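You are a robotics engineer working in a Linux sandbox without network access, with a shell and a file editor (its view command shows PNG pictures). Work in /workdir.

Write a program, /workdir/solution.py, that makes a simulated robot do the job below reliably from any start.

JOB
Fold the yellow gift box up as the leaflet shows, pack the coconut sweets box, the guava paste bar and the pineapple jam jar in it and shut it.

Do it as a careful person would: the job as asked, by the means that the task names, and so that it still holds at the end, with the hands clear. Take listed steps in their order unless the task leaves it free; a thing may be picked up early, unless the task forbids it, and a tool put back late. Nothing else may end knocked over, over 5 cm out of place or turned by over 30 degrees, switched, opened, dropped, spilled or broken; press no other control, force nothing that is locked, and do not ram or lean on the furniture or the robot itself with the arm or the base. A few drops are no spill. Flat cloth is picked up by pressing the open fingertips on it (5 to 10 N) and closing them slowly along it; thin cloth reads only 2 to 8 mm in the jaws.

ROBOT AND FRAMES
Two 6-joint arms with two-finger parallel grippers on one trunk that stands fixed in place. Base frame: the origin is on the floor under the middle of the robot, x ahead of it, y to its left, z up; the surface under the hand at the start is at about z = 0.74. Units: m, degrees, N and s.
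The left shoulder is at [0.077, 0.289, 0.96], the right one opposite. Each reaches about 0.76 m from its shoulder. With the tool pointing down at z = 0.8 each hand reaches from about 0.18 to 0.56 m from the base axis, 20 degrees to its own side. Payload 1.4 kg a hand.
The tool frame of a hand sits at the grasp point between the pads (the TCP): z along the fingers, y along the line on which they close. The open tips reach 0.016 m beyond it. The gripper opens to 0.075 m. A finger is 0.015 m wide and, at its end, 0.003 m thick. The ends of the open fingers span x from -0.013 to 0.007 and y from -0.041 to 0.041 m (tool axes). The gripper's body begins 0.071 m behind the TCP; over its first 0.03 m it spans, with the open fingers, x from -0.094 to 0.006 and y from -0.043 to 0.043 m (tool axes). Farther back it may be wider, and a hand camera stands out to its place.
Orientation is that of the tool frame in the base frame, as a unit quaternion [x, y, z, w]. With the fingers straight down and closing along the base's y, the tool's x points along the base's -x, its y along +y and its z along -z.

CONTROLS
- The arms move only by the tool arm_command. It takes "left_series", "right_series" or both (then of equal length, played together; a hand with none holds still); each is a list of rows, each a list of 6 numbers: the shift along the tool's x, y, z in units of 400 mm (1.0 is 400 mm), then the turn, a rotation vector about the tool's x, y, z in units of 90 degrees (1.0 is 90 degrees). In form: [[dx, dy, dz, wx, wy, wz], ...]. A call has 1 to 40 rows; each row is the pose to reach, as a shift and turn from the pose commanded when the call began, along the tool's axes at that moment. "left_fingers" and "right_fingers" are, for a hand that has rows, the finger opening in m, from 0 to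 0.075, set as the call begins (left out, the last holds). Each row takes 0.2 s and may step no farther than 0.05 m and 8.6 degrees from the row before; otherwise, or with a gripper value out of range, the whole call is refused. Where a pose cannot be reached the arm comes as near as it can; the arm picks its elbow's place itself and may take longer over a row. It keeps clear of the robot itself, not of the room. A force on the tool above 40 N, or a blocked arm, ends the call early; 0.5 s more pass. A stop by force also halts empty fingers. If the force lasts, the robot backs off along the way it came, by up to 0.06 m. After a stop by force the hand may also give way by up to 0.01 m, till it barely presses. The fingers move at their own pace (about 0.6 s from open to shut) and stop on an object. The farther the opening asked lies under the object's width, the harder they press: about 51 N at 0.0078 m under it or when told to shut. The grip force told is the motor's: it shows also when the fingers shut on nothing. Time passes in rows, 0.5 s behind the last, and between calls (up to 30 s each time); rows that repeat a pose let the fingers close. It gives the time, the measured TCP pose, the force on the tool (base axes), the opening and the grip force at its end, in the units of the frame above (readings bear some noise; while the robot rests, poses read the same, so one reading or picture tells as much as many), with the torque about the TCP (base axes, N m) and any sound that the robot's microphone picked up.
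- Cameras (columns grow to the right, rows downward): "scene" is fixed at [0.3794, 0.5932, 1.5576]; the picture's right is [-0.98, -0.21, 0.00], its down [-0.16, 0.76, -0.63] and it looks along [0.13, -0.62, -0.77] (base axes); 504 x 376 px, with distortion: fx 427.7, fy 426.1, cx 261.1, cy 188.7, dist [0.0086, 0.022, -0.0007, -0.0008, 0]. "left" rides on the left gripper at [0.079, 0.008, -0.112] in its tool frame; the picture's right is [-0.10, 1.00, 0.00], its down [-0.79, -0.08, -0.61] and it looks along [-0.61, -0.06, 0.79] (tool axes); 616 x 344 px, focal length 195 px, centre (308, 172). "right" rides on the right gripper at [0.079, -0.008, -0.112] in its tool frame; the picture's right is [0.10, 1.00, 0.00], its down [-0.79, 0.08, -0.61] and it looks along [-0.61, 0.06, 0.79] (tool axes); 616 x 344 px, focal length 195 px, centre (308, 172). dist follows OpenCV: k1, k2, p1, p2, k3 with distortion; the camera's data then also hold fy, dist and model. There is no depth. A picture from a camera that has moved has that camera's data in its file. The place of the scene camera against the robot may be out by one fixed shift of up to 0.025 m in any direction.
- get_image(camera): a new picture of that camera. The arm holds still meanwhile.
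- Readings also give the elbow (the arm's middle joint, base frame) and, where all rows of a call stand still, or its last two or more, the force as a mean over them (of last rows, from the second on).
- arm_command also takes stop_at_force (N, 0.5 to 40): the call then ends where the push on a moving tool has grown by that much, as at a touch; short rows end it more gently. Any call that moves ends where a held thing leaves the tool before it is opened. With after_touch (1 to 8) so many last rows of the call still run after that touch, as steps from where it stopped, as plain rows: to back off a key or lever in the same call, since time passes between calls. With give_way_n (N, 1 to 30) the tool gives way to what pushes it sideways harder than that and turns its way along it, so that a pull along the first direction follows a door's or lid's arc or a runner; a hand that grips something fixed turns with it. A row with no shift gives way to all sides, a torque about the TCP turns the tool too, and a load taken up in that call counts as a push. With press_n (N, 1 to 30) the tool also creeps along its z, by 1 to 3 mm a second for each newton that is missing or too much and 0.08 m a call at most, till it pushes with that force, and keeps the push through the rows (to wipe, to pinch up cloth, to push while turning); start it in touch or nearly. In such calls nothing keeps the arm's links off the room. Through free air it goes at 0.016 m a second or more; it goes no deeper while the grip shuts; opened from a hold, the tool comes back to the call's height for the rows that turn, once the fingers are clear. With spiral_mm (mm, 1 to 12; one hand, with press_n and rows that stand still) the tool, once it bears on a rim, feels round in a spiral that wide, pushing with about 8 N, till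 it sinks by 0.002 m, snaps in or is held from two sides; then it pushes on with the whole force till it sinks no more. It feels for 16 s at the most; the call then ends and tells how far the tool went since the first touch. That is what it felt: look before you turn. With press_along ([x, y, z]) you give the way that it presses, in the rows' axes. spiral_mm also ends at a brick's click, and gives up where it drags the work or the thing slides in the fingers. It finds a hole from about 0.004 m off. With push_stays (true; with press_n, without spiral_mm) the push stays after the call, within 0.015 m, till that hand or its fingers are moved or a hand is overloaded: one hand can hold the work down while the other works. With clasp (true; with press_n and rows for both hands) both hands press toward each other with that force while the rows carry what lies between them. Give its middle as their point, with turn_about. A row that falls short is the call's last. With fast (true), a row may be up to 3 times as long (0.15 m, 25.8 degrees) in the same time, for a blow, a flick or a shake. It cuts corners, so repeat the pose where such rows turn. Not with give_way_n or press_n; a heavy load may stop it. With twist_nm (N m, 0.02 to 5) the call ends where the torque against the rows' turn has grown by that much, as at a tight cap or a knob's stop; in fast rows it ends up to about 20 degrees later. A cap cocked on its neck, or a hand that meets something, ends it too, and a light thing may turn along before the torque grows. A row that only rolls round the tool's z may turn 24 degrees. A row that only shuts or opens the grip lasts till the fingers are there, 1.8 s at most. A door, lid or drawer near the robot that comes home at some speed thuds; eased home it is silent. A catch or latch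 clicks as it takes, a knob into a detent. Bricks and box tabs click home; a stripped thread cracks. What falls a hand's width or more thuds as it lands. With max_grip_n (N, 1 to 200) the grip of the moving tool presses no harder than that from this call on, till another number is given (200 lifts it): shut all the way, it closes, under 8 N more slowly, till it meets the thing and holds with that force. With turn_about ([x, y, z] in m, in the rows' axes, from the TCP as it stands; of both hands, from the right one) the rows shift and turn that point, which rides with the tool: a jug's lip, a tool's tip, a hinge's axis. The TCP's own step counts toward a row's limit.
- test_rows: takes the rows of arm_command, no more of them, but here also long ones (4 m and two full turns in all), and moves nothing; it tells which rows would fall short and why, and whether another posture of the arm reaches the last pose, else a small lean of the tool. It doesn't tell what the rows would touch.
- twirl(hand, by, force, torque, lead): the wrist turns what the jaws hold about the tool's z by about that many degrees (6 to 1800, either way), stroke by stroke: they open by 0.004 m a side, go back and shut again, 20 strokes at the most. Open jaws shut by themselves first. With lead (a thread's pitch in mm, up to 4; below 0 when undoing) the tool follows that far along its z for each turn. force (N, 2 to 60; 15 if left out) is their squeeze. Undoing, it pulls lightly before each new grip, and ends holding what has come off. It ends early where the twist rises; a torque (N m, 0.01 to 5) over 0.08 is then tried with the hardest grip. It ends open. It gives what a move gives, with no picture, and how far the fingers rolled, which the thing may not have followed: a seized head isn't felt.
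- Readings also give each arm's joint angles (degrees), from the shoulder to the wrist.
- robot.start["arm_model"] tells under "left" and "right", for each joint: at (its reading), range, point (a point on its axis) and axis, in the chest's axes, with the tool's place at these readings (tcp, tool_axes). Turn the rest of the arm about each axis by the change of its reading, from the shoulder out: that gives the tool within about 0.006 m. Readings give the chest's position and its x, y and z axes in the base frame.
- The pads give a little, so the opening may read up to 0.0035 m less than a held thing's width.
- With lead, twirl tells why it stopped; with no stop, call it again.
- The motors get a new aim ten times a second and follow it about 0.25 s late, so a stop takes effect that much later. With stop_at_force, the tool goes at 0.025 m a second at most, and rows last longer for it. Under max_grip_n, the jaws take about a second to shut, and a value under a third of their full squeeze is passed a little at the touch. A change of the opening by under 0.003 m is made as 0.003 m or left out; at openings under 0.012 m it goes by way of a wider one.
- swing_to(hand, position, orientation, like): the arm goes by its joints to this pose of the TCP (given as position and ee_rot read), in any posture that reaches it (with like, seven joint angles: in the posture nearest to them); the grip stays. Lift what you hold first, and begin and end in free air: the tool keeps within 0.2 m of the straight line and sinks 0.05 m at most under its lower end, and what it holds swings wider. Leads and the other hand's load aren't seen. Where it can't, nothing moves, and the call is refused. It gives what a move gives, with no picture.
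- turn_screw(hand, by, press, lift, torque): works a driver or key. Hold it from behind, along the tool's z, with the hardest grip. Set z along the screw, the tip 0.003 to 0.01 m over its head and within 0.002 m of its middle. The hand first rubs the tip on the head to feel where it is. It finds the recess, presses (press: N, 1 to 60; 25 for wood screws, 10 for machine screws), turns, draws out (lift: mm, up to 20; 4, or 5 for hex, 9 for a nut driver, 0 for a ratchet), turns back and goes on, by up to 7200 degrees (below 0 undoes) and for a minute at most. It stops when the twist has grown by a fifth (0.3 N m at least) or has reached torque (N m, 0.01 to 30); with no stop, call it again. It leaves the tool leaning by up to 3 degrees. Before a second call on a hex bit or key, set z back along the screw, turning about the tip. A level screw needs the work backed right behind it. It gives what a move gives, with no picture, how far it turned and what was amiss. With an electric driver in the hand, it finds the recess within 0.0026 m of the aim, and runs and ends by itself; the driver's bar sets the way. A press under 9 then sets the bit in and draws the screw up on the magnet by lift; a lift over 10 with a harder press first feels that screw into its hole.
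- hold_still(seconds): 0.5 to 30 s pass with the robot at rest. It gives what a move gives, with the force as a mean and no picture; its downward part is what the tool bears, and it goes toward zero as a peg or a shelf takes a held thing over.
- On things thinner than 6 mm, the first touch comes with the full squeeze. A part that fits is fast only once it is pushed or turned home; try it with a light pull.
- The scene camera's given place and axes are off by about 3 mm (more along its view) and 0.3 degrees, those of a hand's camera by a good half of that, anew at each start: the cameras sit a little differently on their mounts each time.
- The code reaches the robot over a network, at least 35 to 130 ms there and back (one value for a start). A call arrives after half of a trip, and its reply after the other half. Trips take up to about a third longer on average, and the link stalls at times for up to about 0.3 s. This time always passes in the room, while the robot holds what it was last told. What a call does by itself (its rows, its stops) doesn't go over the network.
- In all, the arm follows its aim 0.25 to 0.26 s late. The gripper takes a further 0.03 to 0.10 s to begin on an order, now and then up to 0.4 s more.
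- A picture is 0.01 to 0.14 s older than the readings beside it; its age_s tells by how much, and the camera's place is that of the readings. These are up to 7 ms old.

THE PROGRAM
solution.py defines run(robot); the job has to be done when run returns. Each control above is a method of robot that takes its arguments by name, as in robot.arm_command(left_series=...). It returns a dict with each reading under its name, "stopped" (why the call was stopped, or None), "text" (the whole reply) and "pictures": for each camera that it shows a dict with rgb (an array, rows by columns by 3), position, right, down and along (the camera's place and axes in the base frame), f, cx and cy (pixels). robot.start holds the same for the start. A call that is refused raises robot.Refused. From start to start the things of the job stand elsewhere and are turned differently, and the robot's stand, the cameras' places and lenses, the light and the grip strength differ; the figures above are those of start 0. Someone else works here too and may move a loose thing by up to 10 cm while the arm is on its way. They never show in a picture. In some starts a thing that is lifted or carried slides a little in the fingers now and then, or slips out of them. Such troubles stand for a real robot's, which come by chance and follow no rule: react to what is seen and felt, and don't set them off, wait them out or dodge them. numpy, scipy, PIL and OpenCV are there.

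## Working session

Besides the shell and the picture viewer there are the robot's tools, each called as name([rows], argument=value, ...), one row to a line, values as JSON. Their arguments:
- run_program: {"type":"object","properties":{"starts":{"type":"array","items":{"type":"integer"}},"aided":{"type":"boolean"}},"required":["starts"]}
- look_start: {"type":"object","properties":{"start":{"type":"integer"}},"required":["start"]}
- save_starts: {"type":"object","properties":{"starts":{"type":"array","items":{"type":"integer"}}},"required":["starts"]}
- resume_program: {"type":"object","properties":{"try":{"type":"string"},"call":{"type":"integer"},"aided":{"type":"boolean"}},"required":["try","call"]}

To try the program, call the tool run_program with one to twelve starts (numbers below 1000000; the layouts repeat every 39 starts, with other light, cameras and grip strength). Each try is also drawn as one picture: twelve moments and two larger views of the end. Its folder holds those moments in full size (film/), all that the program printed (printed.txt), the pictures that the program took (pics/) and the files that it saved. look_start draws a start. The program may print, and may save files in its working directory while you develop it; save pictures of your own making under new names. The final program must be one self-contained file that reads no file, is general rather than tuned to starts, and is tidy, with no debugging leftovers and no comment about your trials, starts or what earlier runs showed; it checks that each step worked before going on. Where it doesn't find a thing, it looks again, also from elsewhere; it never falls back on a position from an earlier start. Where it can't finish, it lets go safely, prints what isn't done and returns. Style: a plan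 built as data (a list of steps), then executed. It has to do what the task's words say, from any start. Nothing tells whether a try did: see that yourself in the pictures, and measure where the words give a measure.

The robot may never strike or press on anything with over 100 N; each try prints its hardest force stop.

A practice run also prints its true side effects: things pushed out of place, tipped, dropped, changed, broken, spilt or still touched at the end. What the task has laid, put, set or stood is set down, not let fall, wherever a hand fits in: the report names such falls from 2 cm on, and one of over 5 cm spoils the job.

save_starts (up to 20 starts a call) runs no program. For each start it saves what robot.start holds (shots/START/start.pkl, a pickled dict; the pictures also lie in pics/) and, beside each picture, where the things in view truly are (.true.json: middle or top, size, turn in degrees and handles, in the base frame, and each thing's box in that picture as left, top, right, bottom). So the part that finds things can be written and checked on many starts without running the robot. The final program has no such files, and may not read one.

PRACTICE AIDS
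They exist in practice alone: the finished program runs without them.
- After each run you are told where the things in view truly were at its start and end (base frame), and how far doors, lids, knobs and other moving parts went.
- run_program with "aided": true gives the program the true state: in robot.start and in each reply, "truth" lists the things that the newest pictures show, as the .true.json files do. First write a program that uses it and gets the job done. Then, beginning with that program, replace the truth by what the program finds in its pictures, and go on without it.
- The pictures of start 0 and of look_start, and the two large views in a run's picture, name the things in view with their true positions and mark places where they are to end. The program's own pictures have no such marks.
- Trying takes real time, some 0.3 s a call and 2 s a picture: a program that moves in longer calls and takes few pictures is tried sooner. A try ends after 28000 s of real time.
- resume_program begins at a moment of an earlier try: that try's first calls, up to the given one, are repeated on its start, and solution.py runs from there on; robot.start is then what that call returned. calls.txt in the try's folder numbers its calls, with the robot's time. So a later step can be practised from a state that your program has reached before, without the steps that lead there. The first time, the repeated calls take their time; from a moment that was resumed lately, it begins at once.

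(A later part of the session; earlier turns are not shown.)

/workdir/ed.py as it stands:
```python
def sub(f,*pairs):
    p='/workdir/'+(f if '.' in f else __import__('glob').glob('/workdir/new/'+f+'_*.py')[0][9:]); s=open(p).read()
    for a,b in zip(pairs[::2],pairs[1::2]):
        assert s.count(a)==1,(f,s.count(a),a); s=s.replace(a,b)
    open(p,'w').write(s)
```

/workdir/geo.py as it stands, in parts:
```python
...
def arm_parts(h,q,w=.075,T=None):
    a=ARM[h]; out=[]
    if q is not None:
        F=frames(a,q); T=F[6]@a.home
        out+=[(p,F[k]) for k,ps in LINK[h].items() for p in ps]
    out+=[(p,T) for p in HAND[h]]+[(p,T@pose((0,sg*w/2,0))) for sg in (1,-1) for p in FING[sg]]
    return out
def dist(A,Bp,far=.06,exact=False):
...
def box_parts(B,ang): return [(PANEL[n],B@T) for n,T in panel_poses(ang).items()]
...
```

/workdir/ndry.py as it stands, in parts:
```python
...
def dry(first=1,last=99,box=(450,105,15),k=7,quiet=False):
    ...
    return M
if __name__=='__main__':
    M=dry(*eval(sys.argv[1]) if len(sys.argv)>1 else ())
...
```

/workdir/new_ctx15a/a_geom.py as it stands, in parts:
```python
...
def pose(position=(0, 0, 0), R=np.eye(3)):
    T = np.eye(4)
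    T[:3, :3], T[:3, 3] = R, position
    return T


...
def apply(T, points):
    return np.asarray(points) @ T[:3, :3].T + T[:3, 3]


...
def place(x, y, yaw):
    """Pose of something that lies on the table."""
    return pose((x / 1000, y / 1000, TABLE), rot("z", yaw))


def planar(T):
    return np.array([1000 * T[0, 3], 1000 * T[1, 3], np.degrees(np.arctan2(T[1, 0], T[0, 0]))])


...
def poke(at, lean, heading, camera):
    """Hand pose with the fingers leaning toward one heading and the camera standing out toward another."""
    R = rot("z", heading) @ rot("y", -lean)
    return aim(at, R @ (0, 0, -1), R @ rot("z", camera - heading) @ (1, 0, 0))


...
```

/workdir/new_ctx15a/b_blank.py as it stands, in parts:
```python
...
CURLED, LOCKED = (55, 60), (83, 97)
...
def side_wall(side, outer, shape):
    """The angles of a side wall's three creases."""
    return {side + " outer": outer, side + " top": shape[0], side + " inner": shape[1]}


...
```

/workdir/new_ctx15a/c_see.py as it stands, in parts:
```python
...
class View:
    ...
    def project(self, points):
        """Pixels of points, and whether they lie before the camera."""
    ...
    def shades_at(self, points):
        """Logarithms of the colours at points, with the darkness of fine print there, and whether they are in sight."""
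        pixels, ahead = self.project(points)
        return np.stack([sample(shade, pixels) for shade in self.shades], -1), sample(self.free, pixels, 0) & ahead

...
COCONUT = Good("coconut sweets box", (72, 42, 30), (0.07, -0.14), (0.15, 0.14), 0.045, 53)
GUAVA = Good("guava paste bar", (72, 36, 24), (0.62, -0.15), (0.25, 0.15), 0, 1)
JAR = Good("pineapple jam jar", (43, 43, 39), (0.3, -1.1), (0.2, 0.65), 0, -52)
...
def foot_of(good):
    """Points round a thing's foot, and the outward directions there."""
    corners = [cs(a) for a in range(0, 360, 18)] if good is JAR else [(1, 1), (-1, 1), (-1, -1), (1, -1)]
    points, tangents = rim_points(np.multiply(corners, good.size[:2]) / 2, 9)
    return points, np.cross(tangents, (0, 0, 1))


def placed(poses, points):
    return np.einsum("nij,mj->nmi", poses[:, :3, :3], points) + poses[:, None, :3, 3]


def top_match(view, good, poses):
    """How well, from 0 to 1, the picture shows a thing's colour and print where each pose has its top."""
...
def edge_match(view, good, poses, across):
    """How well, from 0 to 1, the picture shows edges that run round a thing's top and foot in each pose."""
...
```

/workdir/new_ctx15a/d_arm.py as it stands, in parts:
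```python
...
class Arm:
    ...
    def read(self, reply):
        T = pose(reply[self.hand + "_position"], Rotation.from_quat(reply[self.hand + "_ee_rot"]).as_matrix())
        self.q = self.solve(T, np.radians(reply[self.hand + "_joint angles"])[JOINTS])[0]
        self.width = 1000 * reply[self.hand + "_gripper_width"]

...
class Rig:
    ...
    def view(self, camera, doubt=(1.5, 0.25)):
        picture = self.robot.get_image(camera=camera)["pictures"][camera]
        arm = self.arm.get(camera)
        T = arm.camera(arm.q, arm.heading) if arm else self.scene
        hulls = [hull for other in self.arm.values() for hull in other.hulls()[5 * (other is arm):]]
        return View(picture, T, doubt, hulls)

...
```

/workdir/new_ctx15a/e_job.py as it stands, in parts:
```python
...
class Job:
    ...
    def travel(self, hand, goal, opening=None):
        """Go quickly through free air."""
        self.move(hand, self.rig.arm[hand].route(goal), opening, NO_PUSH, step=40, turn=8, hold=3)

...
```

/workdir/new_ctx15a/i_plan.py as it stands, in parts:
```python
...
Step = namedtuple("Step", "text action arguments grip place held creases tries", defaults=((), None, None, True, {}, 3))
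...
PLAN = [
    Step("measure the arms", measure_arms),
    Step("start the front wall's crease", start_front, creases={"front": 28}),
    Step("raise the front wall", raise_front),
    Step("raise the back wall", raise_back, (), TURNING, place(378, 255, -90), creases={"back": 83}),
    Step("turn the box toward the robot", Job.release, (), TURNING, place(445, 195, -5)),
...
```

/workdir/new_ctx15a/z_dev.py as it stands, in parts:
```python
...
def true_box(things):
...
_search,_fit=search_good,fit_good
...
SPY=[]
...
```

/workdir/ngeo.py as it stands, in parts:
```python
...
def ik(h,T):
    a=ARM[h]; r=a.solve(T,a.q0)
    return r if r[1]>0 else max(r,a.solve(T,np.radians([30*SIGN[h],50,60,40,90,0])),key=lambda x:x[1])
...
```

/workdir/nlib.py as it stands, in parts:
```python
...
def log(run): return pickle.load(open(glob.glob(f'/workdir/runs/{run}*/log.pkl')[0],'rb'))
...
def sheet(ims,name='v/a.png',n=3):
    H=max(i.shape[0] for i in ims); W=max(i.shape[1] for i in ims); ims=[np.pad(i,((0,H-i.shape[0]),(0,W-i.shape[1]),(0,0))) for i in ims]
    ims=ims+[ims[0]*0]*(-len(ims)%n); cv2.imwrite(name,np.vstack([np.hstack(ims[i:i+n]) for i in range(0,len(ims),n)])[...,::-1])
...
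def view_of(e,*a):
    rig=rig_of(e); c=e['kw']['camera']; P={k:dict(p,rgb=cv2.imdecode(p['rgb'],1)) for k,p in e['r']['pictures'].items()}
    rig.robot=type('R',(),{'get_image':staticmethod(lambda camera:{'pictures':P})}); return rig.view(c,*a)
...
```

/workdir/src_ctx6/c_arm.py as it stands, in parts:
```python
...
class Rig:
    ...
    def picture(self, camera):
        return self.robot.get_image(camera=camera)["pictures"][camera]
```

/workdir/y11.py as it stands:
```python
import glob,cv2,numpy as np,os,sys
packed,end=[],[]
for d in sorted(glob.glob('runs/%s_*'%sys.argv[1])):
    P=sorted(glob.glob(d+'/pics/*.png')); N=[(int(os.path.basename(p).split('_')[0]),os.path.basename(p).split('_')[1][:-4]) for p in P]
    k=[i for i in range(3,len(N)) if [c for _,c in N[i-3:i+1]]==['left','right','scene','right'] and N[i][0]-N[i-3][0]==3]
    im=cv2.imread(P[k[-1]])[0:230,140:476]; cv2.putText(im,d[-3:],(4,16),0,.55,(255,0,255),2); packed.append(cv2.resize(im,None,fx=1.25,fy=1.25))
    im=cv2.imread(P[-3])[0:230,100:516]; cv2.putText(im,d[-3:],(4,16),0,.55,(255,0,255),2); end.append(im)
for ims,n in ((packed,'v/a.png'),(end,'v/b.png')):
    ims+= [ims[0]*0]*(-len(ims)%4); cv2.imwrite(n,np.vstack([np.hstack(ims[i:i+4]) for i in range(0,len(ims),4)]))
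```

```bash
cd /workdir && grep -H 'search.*coco' runs/11[06]_*/detail.txt | cut -c6-80; cat > y12.py <<'P'
from nlib import *
ims=[]
for d in sorted(glob.glob('runs/116_*')):
    t=open(d+'/detail.txt').read()
    import re
    m=re.findall(r'search (\d+) coco ([\d.]+)',t)
    if not m: continue
    L=log(d[5:]); n=int(m[0][0]); e=[e for e in L if e['n']==n][0]; v=view_of(e)
    T,s=_search(v,COCONUT,pose((0.51,-0.21,0.75)),170)
    print(d,n,planar(T),T[2,3],s,top_match(v,COCONUT,T[None]),edge_match(v,COCONUT,T[None],1.5))
    foot=foot_of(COCONUT)[0]; sh,seen=v.shades_at(placed(T[None],np.r_[.8*foot[::2],.4*foot[::2]]+(0,0,.03)))
    print(np.median(sh[0,:,:3:2]-sh[0,:,1:2],0),np.median(sh[0,:,:3],0),np.mean(np.minimum(sh[0,:,3],.2)),seen.mean())
    im=cv2.resize(v.picture['rgb'],None,fx=2,fy=2,interpolation=cv2.INTER_CUBIC)
    for p in v.project(apply(T,foot+(0,0,.03)))[0]: cv2.circle(im,tuple(int(x) for x in (p+.5)*2),1,(0,0,255),-1)
    ims.append(im[0:420,316:916])
sheet(ims,n=3)
P
python3 y12.py
```

```text
110_start254/detail.txt:   search 400 coco 0.39 None
110_start254/detail.txt:   search 402 coco 0.09 None
110_start254/detail.txt:   search 404 coco 0.12 None
110_start254/detail.txt:   search 406 coco 0.25 None
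110_start261/detail.txt:   search 465 coco 0.58 None
116_start293/detail.txt:   search 394 coco 0.53 None
116_start293/detail.txt:   search 396 coco 0.12 None
116_start293/detail.txt:   search 398 coco 0.09 None
116_start293/detail.txt:   search 400 coco 0.37 None
116_start297/detail.txt:   search 410 coco 0.37 None
116_start297/detail.txt:   search 412 coco 0.12 None
116_start297/detail.txt:   search 414 coco 0.10 None
116_start297/detail.txt:   search 416 coco 0.29 None
116_start300/detail.txt:   search 423 coco 0.52 None
116_start300/detail.txt:   search 425 coco 0.31 None
116_start300/detail.txt:   search 427 coco 0.08 None
116_start300/detail.txt:   search 429 coco 0.19 NoneTraceback (most recent call last):
  File "/workdir/y12.py", line 9, in <module>
    T,s=_search(v,COCONUT,pose((0.51,-0.21,0.75)),170)
        ^^^^^^^
NameError: name '_search' is not defined
```

View /workdir/v/a.png

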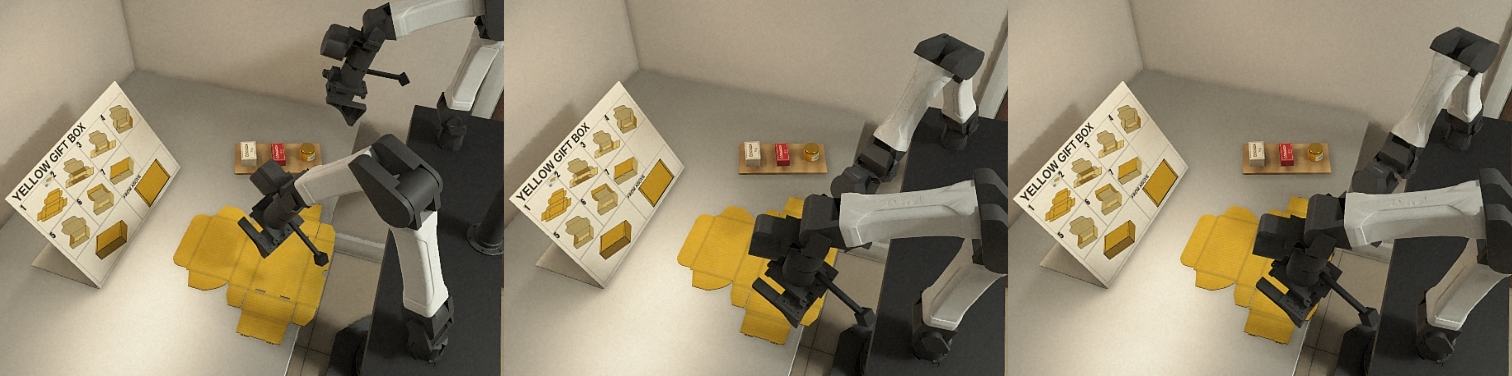

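```bash
cd /workdir && sed -i 's/_search(/search_good(/; s#runs/116_\*#runs/11[06]_*#' y12.py && python3 y12.py
```

```text
runs/110_start254 400 [ 581. -198.  118.] 0.7445 0.3905033429204396 [0.51] [0.76]
[ 0.03 -0.09] [5.55 5.53 5.43] 0.024420228 1.0
runs/110_start261 465 [ 590. -165.  124.] 0.7445 0.6177176982721104 [0.91] [0.68]
[ 0.04 -0.16] [5.38 5.34 5.18] 0.04349935 1.0
runs/116_start293 394 [ 579.  -199.5  119. ] 0.7475 0.5247842658027675 [0.73] [0.72]
[ 0.09 -0.13] [5.37 5.28 5.15] 0.033819407 1.0
runs/116_start297 410 [ 562. -177.  115.] 0.7475 0.36957343430924805 [0.79] [0.47]
[ 0.02 -0.11] [5.55 5.53 5.42] 0.042377673 1.0
runs/116_start300 423 [ 587.  -167.5  121.5] 0.7475 0.5227522403724455 [0.71] [0.73]
[ 0.03 -0.08] [5.54 5.51 5.44] 0.042272314 0.9615384615384616
```

View /workdir/v/a.png

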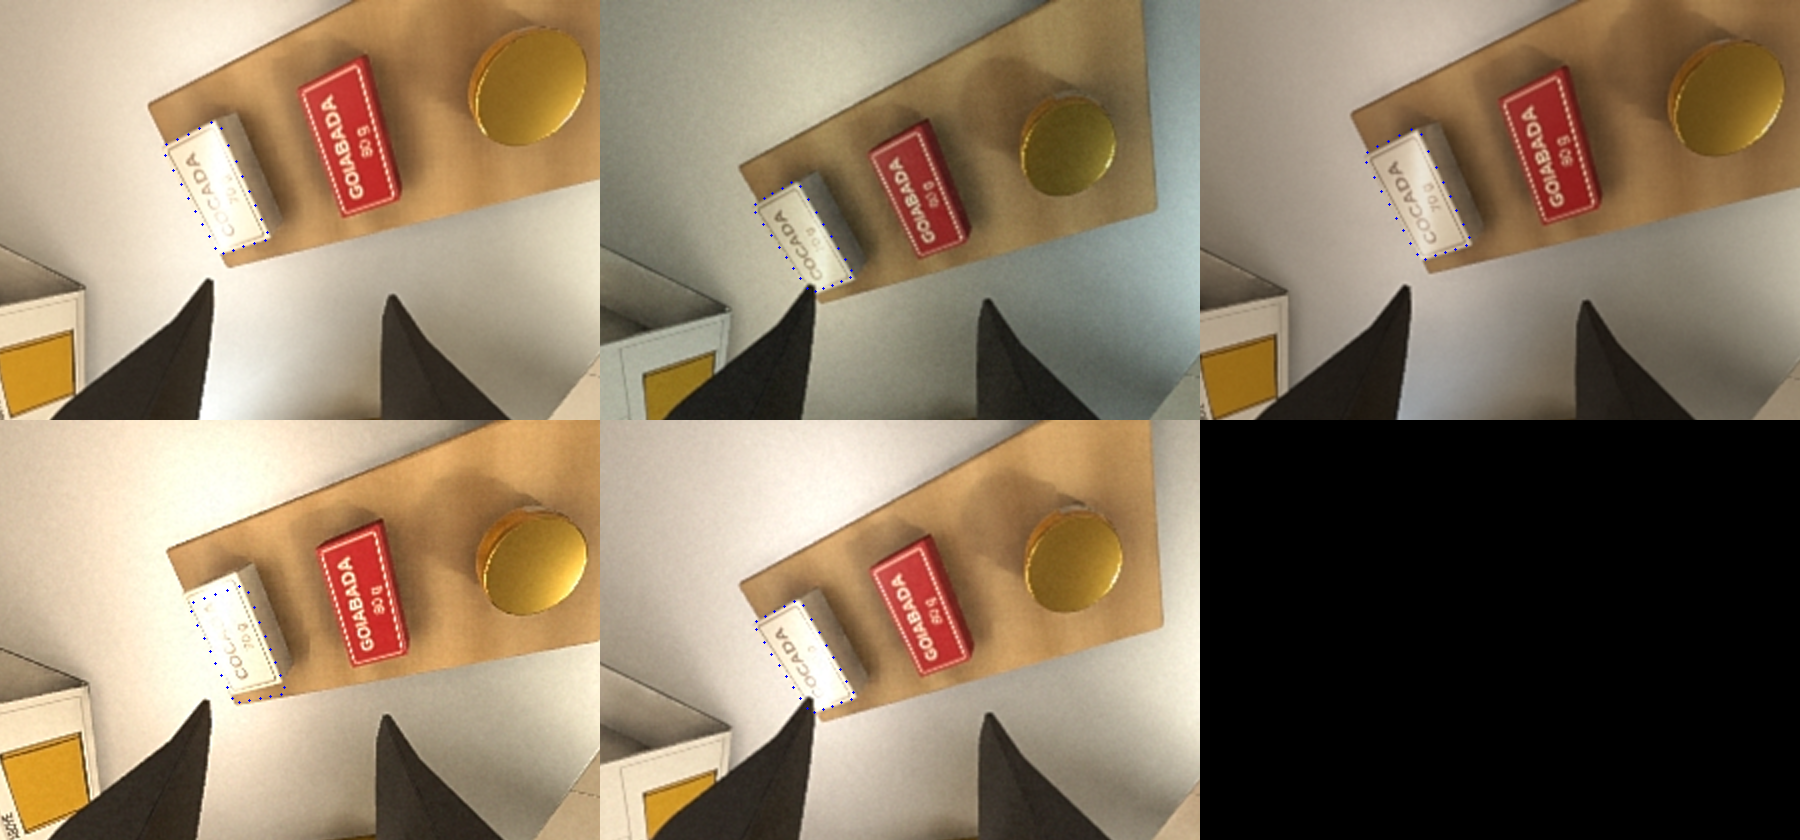

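```bash
cd /workdir && python3 - <<'P'
from ngeo import *
for v in (((500,-205,885),15,10,-90),((500,-215,885),15,10,120),((520,-215,885),15,10,110),((520,-215,885),18,0,115),((520,-215,885),10,0,120),((510,-215,885),15,-10,110),((510,-215,885),8,10,130)):
    T=poke(*v); q,m=ik('right',T); a=ARM['right']; C=T@a.mount
    P=arm_parts('right',q,.064); d=dist(P,box_parts(place(410,110,32),dict(front=90,back=90,lid=0,**side_wall('left',90,LOCKED),**side_wall('right',90,LOCKED))),far=.1)
    print(v,np.degrees(q).round(),round(m),'cam',(C[:3,3]*1000).round(),C[:3,2].round(2),'box',d[0])
P
cat > x_view.py <<'P'
def views_test(job):
    spy=job.rig.robot
    job.gauge=job.box@inv(true_box(spy.truth)) if true_box(spy.truth) is not None else np.eye(4)
    for v in (((500,-205,885),15,10,-90),((520,-215,885),15,10,110),((510,-215,885),15,-10,110),((510,-215,885),8,10,130)):
        job.travel('right',poke(*v),64); view=job.rig.view('right'); out=[]
        for good in (COCONUT,GUAVA,JAR):
            T,s=_search(view,good,pose((0.51,-0.21,0.75)),170); t=[t for t in spy.truth if t['name']==good.name]
            out.append('%.2f/%s'%(s,round(norm(1000*(T[:2,3]-apply(job.gauge,t[0]['centre'])[:2]))) if t else '-'))
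        print(*out,end=' | ')
    print()
PLAN[1]=Step('views',views_test)
P
./nmk "last=1" x_view.py
```

```text
((500, -205, 885), 15, 10, -90) [ 18.  29.  87.  49.  92. -72.] 39 cam [ 475. -290. 1007.] [ 0.14  0.64 -0.75] box 0.1
((500, -215, 885), 15, 10, 120) [ 5. 30. 86. 49. 89. 65.] 39 cam [ 422. -156. 1000.] [ 0.55 -0.46 -0.69] box 0.1
((520, -215, 885), 15, 10, 110) [ 5. 33. 82. 50. 89. 75.] 38 cam [ 454. -149. 1003.] [ 0.46 -0.52 -0.72] box 0.1
((520, -215, 885), 18, 0, 115) [ 6. 31. 85. 46. 92. 71.] 42 cam [ 442. -146.  994.] [ 0.54 -0.53 -0.66] box 0.1
((520, -215, 885), 10, 0, 120) [ 6. 40. 69. 61. 91. 66.] 27 cam [ 452. -150. 1003.] [ 0.49 -0.5  -0.72] box 0.1
((510, -215, 885), 15, -10, 110) [ 7. 31. 84. 51. 94. 77.] 37 cam [ 445. -138.  997.] [ 0.46 -0.59 -0.67] box 0.1
((510, -215, 885), 8, 10, 130) [ 6. 41. 67. 64. 89. 56.] 24 cam [ 436. -162. 1005.] [ 0.54 -0.41 -0.73] box 0.1
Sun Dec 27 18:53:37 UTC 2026
```

run_program(starts=[254,297,300], aided=true)

```text
start 254: the program ran to its end; ended at 99 s after 50 calls; force stops 0; side effects: none; picture: runs/117_start254/film.png
truly, at the start (base frame, m): yellow gift box middle [0.426, 0.13, 0.741], turned -88.0 degrees; coconut sweets box middle [0.584, -0.19, 0.765], turned -61.0 degrees; yellow gift box inside top [0.43, 0.13, 0.743], turned -88.0 degrees; guava paste bar middle [0.508, -0.228, 0.762], turned -61.0 degrees; pineapple jam jar middle [0.434, -0.264, 0.769], turned -64.0 degrees; yellow gift box front wall middle [0.344, 0.127, 0.741], turned to 0.0 degrees (shut 90.0, open 0.0); sweets board middle [0.508, -0.228, 0.745], turned -64.0 degrees; yellow gift box right inner wall middle [0.433, -0.051, 0.741], turned to 0.0 degrees (shut 90.0, open 0.0);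 yellow gift box right front ear middle [0.35, 0.007, 0.741], turned to -0.0 degrees (shut 90.0, open 0.0); yellow gift box left front ear middle [0.34, 0.246, 0.741], turned to -0.0 degrees (shut 90.0, open 0.0); yellow gift box right wall top middle [0.432, -0.023, 0.741], turned to 0.0 degrees (shut 90.0, open 0.0); yellow gift box right outer wall middle [0.431, 0.006, 0.741], turned to -0.0 degrees (shut 90.0, open 0.0); yellow gift box left outer wall middle [0.421, 0.254, 0.741], turned to -0.0 degrees (shut 90.0, open 0.0); yellow gift box left wall top middle [0.419, 0.283, 0.741], turned to 0.0 degrees (shut 90.0, open 0.0); yellow gift box back wall middle [0.508, 0.134, 0.741], turned to -0.0 degrees (shut 90.0, open 0.0); yellow gift box left inner wall middle [0.418, 0.311, 0.741], turned to 0.0 degrees (shut 90.0, open 0.0)
truly, at the end (base frame, m): yellow gift box middle [0.426, 0.13, 0.741], turned -88.0 degrees; coconut sweets box middle [0.584, -0.19, 0.765], turned -61.0 degrees; yellow gift box inside top [0.43, 0.13, 0.743], turned -88.0 degrees; guava paste bar middle [0.508, -0.228, 0.762], turned -61.0 degrees; pineapple jam jar middle [0.434, -0.264, 0.769], turned -64.0 degrees; sweets board middle [0.508, -0.228, 0.745], turned -64.0 degrees; yellow gift box right inner wall middle [0.433, -0.051, 0.741], turned to 0.0 degrees (shut 90.0, open 0.0); yellow gift box left front ear middle [0.34, 0.246, 0.741], turned to -0.0 degrees (shut 90.0, open 0.0); yellow gift box left inner wall middle [0.418, 0.311, 0.741], turned to 0.0 degrees (shut 90.0, open 0.0); yellow gift box left wall top middle [0.419, 0.283, 0.741], turned to 0.0 degrees (shut 90.0, open 0.0); yellow gift box right wall top middle [0.432, -0.023, 0.741], turned to 0.0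 degrees (shut 90.0, open 0.0); yellow gift box left outer wall middle [0.421, 0.254, 0.741], turned to -0.0 degrees (shut 90.0, open 0.0); yellow gift box right back ear middle [0.511, 0.014, 0.741], turned to 0.0 degrees (shut 90.0, open 0.0); yellow gift box right outer wall middle [0.431, 0.006, 0.741], turned to -0.0 degrees (shut 90.0, open 0.0); yellow gift box right lid wing middle [0.594, 0.032, 0.741], turned to 0.0 degrees (shut 90.0, open 0.0); yellow gift box left back ear middle [0.501, 0.253, 0.741], turned to 0.0 degrees (shut 90.0, open 0.0)
truly, parts that move: yellow gift box front wall turns from 90 (shut) to 0 (open) degrees: 0 at the start, 0 to 0 on the way, 0 at the end; yellow gift box right inner wall turns from 90 (shut) to 0 (open) degrees: 0 at the start, 0 to 0 on the way, 0 at the end; yellow gift box right front ear turns from 90 (shut) to 0 (open) degrees: -0 at the start, -0 to -0 on the way, -0 at the end; yellow gift box left front ear turns from 90 (shut) to 0 (open) degrees: -0 at the start, -0 to -0 on the way, -0 at the end; yellow gift box right wall top turns from 90 (shut) to 0 (open) degrees: 0 at the start, 0 to 0 on the way, 0 at the end; yellow gift box right outer wall turns from 90 (shut) to 0 (open) degrees: -0 at the start, -0 to -0 on the way, -0 at the end; yellow gift box left outer wall turns from 90 (shut) to 0 (open) degrees: -0 at the start, -0 to -0 on the way, -0 at the end; yellow gift box left wall top turns from 90 (shut) to 0 (open) degrees: 0 at the start, 0 to 0 on the way, 0 at the end
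0.36/6 0.76/5 0.78/5 | 0.93/4 0.69/5 0.85/5 | 0.90/4 0.72/4 0.87/5 | 0.77/5 0.69/4 0.80/5 |

start 297: the program ran to its end; ended at 97 s after 50 calls; force stops 0; side effects: none; picture: runs/117_start297/film.png
truly, at the start (base frame, m): yellow gift box middle [0.474, 0.082, 0.741], turned -70.0 degrees; coconut sweets box middle [0.565, -0.184, 0.765], turned -64.0 degrees; yellow gift box inside top [0.477, 0.083, 0.743], turned -70.0 degrees; guava paste bar middle [0.487, -0.218, 0.762], turned -64.0 degrees; pineapple jam jar middle [0.412, -0.25, 0.769], turned -67.0 degrees; yellow gift box front wall middle [0.397, 0.054, 0.741], turned to 0.0 degrees (shut 90.0, open 0.0); yellow gift box left front ear middle [0.358, 0.167, 0.741], turned to -0.0 degrees (shut 90.0, open 0.0); yellow gift box right front ear middle [0.438, -0.058, 0.741], turned to -0.0 degrees (shut 90.0, open 0.0); yellow gift box left outer wall middle [0.432, 0.199, 0.741], turned to -0.0 degrees (shut 90.0, open 0.0); yellow gift box left wall top middle [0.422, 0.226, 0.741], turned to 0.0 degrees (shut 90.0, open 0.0); yellow gift box left inner wall middle [0.413, 0.252, 0.741], turned to 0.0 degrees (shut 90.0, open 0.0); sweets board middle [0.487, -0.218, 0.745], turned -67.0 degrees; yellow gift box right outer wall middle [0.515, -0.035, 0.741], turned to -0.0 degrees (shut 90.0, open 0.0); yellow gift box right wall top middle [0.525, -0.062, 0.741], turned to 0.0 degrees (shut 90.0, open 0.0); yellow gift box back wall middle [0.551, 0.109, 0.741], turned to -0.0 degrees (shut 90.0, open 0.0); yellow gift box right inner wall middle [0.535, -0.089, 0.741], turned to 0.0 degrees (shut 90.0, open 0.0)
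truly, at the end (base frame, m): yellow gift box middle [0.474, 0.082, 0.741], turned -70.0 degrees; coconut sweets box middle [0.565, -0.184, 0.765], turned -64.0 degrees; yellow gift box inside top [0.477, 0.083, 0.743], turned -70.0 degrees; guava paste bar middle [0.487, -0.218, 0.762], turned -64.0 degrees; pineapple jam jar middle [0.412, -0.25, 0.769], turned -67.0 degrees; sweets board middle [0.487, -0.218, 0.745], turned -67.0 degrees; yellow gift box right inner wall middle [0.535, -0.089, 0.741], turned to 0.0 degrees (shut 90.0, open 0.0); yellow gift box right wall top middle [0.525, -0.062, 0.741], turned to 0.0 degrees (shut 90.0, open 0.0); yellow gift box right front ear middle [0.438, -0.058, 0.741], turned to -0.0 degrees (shut 90.0, open 0.0); yellow gift box right outer wall middle [0.515, -0.035, 0.741], turned to -0.0 degrees (shut 90.0, open 0.0); yellow gift box left inner wall middle [0.413, 0.252, 0.741], turned to 0.0 degrees (shut 90.0, open 0.0); yellow gift box left wall top middle [0.422, 0.226, 0.741], turned to 0.0 degrees (shut 90.0, open 0.0); yellow gift box right back ear middle [0.59, -0.004, 0.741], turned to 0.0 degrees (shut 90.0, open 0.0); yellow gift box left front ear middle [0.358, 0.167, 0.741], turned to -0.0 degrees (shut 90.0, open 0.0); yellow gift box left outer wall middle [0.432, 0.199, 0.741], turned to -0.0 degrees (shut 90.0, open 0.0); yellow gift box left back ear middle [0.51, 0.221, 0.741], turned to 0.0 degrees (shut 90.0, open 0.0)
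truly, parts that move: yellow gift box front wall turns from 90 (shut) to 0 (open) degrees: 0 at the start, 0 to 0 on the way, 0 at the end; yellow gift box left front ear turns from 90 (shut) to 0 (open) degrees: -0 at the start, -0 to -0 on the way, -0 at the end; yellow gift box right front ear turns from 90 (shut) to 0 (open) degrees: -0 at the start, -0 to -0 on the way, -0 at the end; yellow gift box left outer wall turns from 90 (shut) to 0 (open) degrees: -0 at the start, -0 to -0 on the way, -0 at the end; yellow gift box left wall top turns from 90 (shut) to 0 (open) degrees: 0 at the start, 0 to 0 on the way, 0 at the end; yellow gift box left inner wall turns from 90 (shut) to 0 (open) degrees: 0 at the start, 0 to 0 on the way, 0 at the end; yellow gift box right outer wall turns from 90 (shut) to 0 (open) degrees: -0 at the start, -0 to -0 on the way, -0 at the end; yellow gift box right wall top turns from 90 (shut) to 0 (open) degrees: 0 at the start, 0 to 0 on the way, 0 at the end
0.49/1 0.74/3 0.76/5 | 0.93/0 0.70/5 0.79/3 | 0.92/1 0.71/2 0.83/3 | 0.84/2 0.69/4 0.79/2 |

start 300: the program ran to its end; ended at 98 s after 50 calls; force stops 0; side effects: none; picture: runs/117_start300/film.png
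truly, at the start (base frame, m): yellow gift box middle [0.459, 0.102, 0.741], turned -95.0 degrees; coconut sweets box middle [0.598, -0.167, 0.765], turned -58.0 degrees; yellow gift box inside top [0.463, 0.101, 0.743], turned -95.0 degrees; guava paste bar middle [0.524, -0.208, 0.762], turned -58.0 degrees; pineapple jam jar middle [0.452, -0.249, 0.769], turned -61.0 degrees; yellow gift box right inner wall middle [0.442, -0.079, 0.741], turned to 0.0 degrees (shut 90.0, open 0.0); yellow gift box right wall top middle [0.444, -0.05, 0.741], turned to 0.0 degrees (shut 90.0, open 0.0); yellow gift box right front ear middle [0.367, -0.01, 0.741], turned to -0.0 degrees (shut 90.0, open 0.0); sweets board middle [0.524, -0.208, 0.745], turned -61.0 degrees; yellow gift box right outer wall middle [0.447, -0.022, 0.741], turned to -0.0 degrees (shut 90.0, open 0.0); yellow gift box front wall middle [0.377, 0.11, 0.741], turned to 0.0 degrees (shut 90.0, open 0.0); yellow gift box right back ear middle [0.528, -0.025, 0.741], turned to 0.0 degrees (shut 90.0, open 0.0); yellow gift box left front ear middle [0.39, 0.228, 0.741], turned to -0.0 degrees (shut 90.0, open 0.0); yellow gift box left outer wall middle [0.47, 0.225, 0.741], turned to -0.0 degrees (shut 90.0, open 0.0); yellow gift box right lid wing middle [0.612, -0.019, 0.741], turned to 0.0 degrees (shut 90.0, open 0.0); yellow gift box left wall top middle [0.473, 0.254, 0.741], turned to 0.0 degrees (shut 90.0, open 0.0)
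truly, at the end (base frame, m): yellow gift box middle [0.459, 0.102, 0.741], turned -95.0 degrees; coconut sweets box middle [0.598, -0.167, 0.765], turned -58.0 degrees; yellow gift box inside top [0.463, 0.101, 0.743], turned -95.0 degrees; guava paste bar middle [0.524, -0.208, 0.762], turned -58.0 degrees; pineapple jam jar middle [0.452, -0.249, 0.769], turned -61.0 degrees; sweets board middle [0.524, -0.208, 0.745], turned -61.0 degrees; yellow gift box right inner wall middle [0.442, -0.079, 0.741], turned to 0.0 degrees (shut 90.0, open 0.0); yellow gift box right wall top middle [0.444, -0.05, 0.741], turned to 0.0 degrees (shut 90.0, open 0.0); yellow gift box right back ear middle [0.528, -0.025, 0.741], turned to 0.0 degrees (shut 90.0, open 0.0); yellow gift box left front ear middle [0.39, 0.228, 0.741], turned to -0.0 degrees (shut 90.0, open 0.0); yellow gift box right outer wall middle [0.447, -0.022, 0.741], turned to -0.0 degrees (shut 90.0, open 0.0); yellow gift box right lid wing middle [0.612, -0.019, 0.741], turned to 0.0 degrees (shut 90.0, open 0.0); yellow gift box left inner wall middle [0.476, 0.282, 0.741], turned to 0.0 degrees (shut 90.0, open 0.0); yellow gift box left wall top middle [0.473, 0.254, 0.741], turned to 0.0 degrees (shut 90.0, open 0.0); yellow gift box left outer wall middle [0.47, 0.225, 0.741], turned to -0.0 degrees (shut 90.0, open 0.0); yellow gift box right front ear middle [0.367, -0.01, 0.741], turned to -0.0 degrees (shut 90.0, open 0.0)
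truly, parts that move: yellow gift box right inner wall turns from 90 (shut) to 0 (open) degrees: 0 at the start, 0 to 0 on the way, 0 at the end; yellow gift box right wall top turns from 90 (shut) to 0 (open) degrees: 0 at the start, 0 to 0 on the way, 0 at the end; yellow gift box right front ear turns from 90 (shut) to 0 (open) degrees: -0 at the start, -0 to -0 on the way, -0 at the end; yellow gift box right outer wall turns from 90 (shut) to 0 (open) degrees: -0 at the start, -0 to -0 on the way, -0 at the end; yellow gift box front wall turns from 90 (shut) to 0 (open) degrees: 0 at the start, 0 to 0 on the way, 0 at the end; yellow gift box right back ear turns from 90 (shut) to 0 (open) degrees: 0 at the start, 0 to 0 on the way, 0 at the end; yellow gift box left front ear turns from 90 (shut) to 0 (open) degrees: -0 at the start, -0 to -0 on the way, -0 at the end; yellow gift box left outer wall turns from 90 (shut) to 0 (open) degrees: -0 at the start, -0 to -0 on the way, -0 at the end
0.50/2 0.76/3 0.72/4 | 0.84/1 0.74/4 0.79/3 | 0.84/2 0.78/2 0.81/3 | 0.75/3 0.80/3 0.75/3 |
```

```bash
cd /workdir && python3 - <<'P'
from ed import sub
sub('g','''    """Look for a thing from above: on the board, around it and in the box. Gives its pose and the view."""
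''','''    """Look for a thing from above: on the board from two sides, around it and in the box. Gives its pose and view."""
''','''                               (poke((470, -90, 895), 15, 30, -90)''','''                               (poke((510, -215, 885), 15, -10, 110), pose((0.51, -0.21, 0.75)), 170),
                               (poke((470, -90, 895), 15, 30, -90)''')
P
cat > y13.py <<'P'
import sys; sys.argv=sys.argv[:1]
src=open('ndry.py').read().replace("if __name__=='__main__':","if 0:"); exec(src)
import nlib
for want in (2,3,5):
    cnt=[0]
    def sg(view,good,near,far):
        if far<=40: return near,1
        cnt[0]+=1
        if cnt[0]==want: cnt[0]=0; return SPY[0].robot.good(good.name),1
        return near,0.1
    nlib.search_good=sg; print('vantage',want); dry(13,15)
P
python3 y13.py 2>&1 | cut -c1-170
```

```text
vantage 2
13 pack the coconut sweets box  rows 220 states 540
      box right 6 ('body', 'lid') pack:112 616
14 pack the guava paste bar  rows 172 states 621
      box right 5 ('body', 'lid') pack:112 680
15 pack the pineapple jam jar  rows 159 states 685
      box right 5 ('body', 'lid') pack:112 738
vantage 3
13 pack the coconut sweets box  rows 229 states 540
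      box right 6 ('body', 'lid') pack:112 619
14 pack the guava paste bar  rows 181 states 624
      box right 5 ('body', 'lid') pack:112 686
15 pack the pineapple jam jar  rows 174 states 691
      box right 5 ('body', 'lid') pack:112 750
vantage 5
13 pack the coconut sweets box  rows 265 states 540
      box right 6 ('body', 'lid') pack:112 631
14 pack the guava paste bar  rows 217 states 636
      box right 5 ('body', 'lid') pack:112 710
15 pack the pineapple jam jar  rows 210 states 715
      box right 5 ('body', 'lid') pack:112 786
```

```bash
cd /workdir && sed -i "s/^    im=cv2.imread(P\[k\[-1\]\])/    if not k: continue\n&/" y11.py && python3 y11.py 116 && python3 - <<'P'
import cv2,numpy as np
a,b=cv2.imread('v/a.png'),cv2.imread('v/b.png'); b=cv2.resize(b,(a.shape[1],int(b.shape[0]*a.shape[1]/b.shape[1])))
cv2.imwrite('v/c.png',cv2.resize(np.vstack([a,b]),None,fx=.75,fy=.75,interpolation=cv2.INTER_AREA))
P
```

```text
(no output)
```

View /workdir/v/c.png

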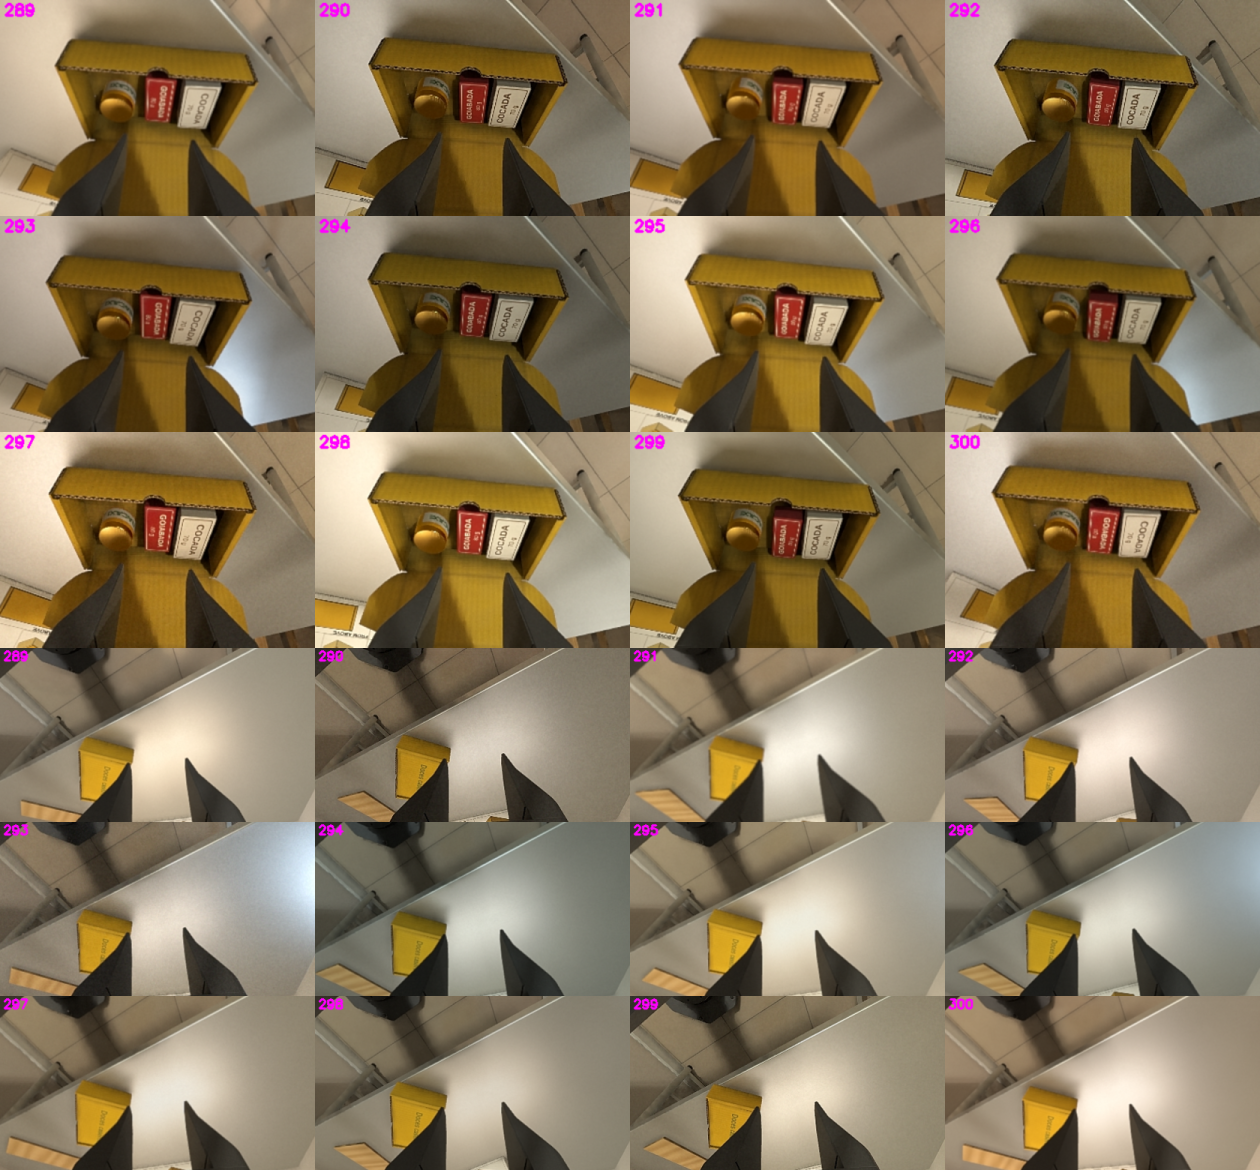

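```bash
cd /workdir && cp -r new new_ctx15b && ./nmk final && cp solution.py final_15a.py && diff final_14b.py solution.py; awk 'length>120' solution.py | wc -l; python3 -m pyflakes solution.py 2>&1 | head; grep -n 'open(\|pickle\|truth\|print(' solution.py
```

```text
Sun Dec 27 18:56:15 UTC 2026
1024,1025c1024,1027
<     """Pinch the front wall and bend it well past upright."""
<     job.pinch(edge_grip(job))
---
>     """Pinch the front wall, bend it well past upright and push the blank back onto the table by it."""
>     grip = edge_grip(job)
>     job.park(OTHER[grip.hand])
>     job.pinch(grip)
1033a1036,1037
>     if job.angle["front"] < 40:
>         raise Trouble("the wall sprang back")
1070a1075
>     job.loose.add("lid")
1084d1088
<     job.loose.add("lid")
1305c1309
<     """Look for a thing from above: on the board, around it and in the box. Gives its pose and the view."""
---
>     """Look for a thing from above: on the board from two sides, around it and in the box. Gives its pose and view."""
1307a1312
>                                (poke((510, -215, 885), 15, -10, 110), pose((0.51, -0.21, 0.75)), 170),
1512c1517
<     Step("raise the front wall", raise_front, creases={"front": 40}),
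---
>     Step("raise the front wall", raise_front),
0
python3.13: No module named pyflakes
1563:        print(f"{step.text}: {trouble}")
1577:            print("Not done:", "; ".join(step.text for step in PLAN[k:]))
1580:    print("The box is folded, packed and shut.")
```

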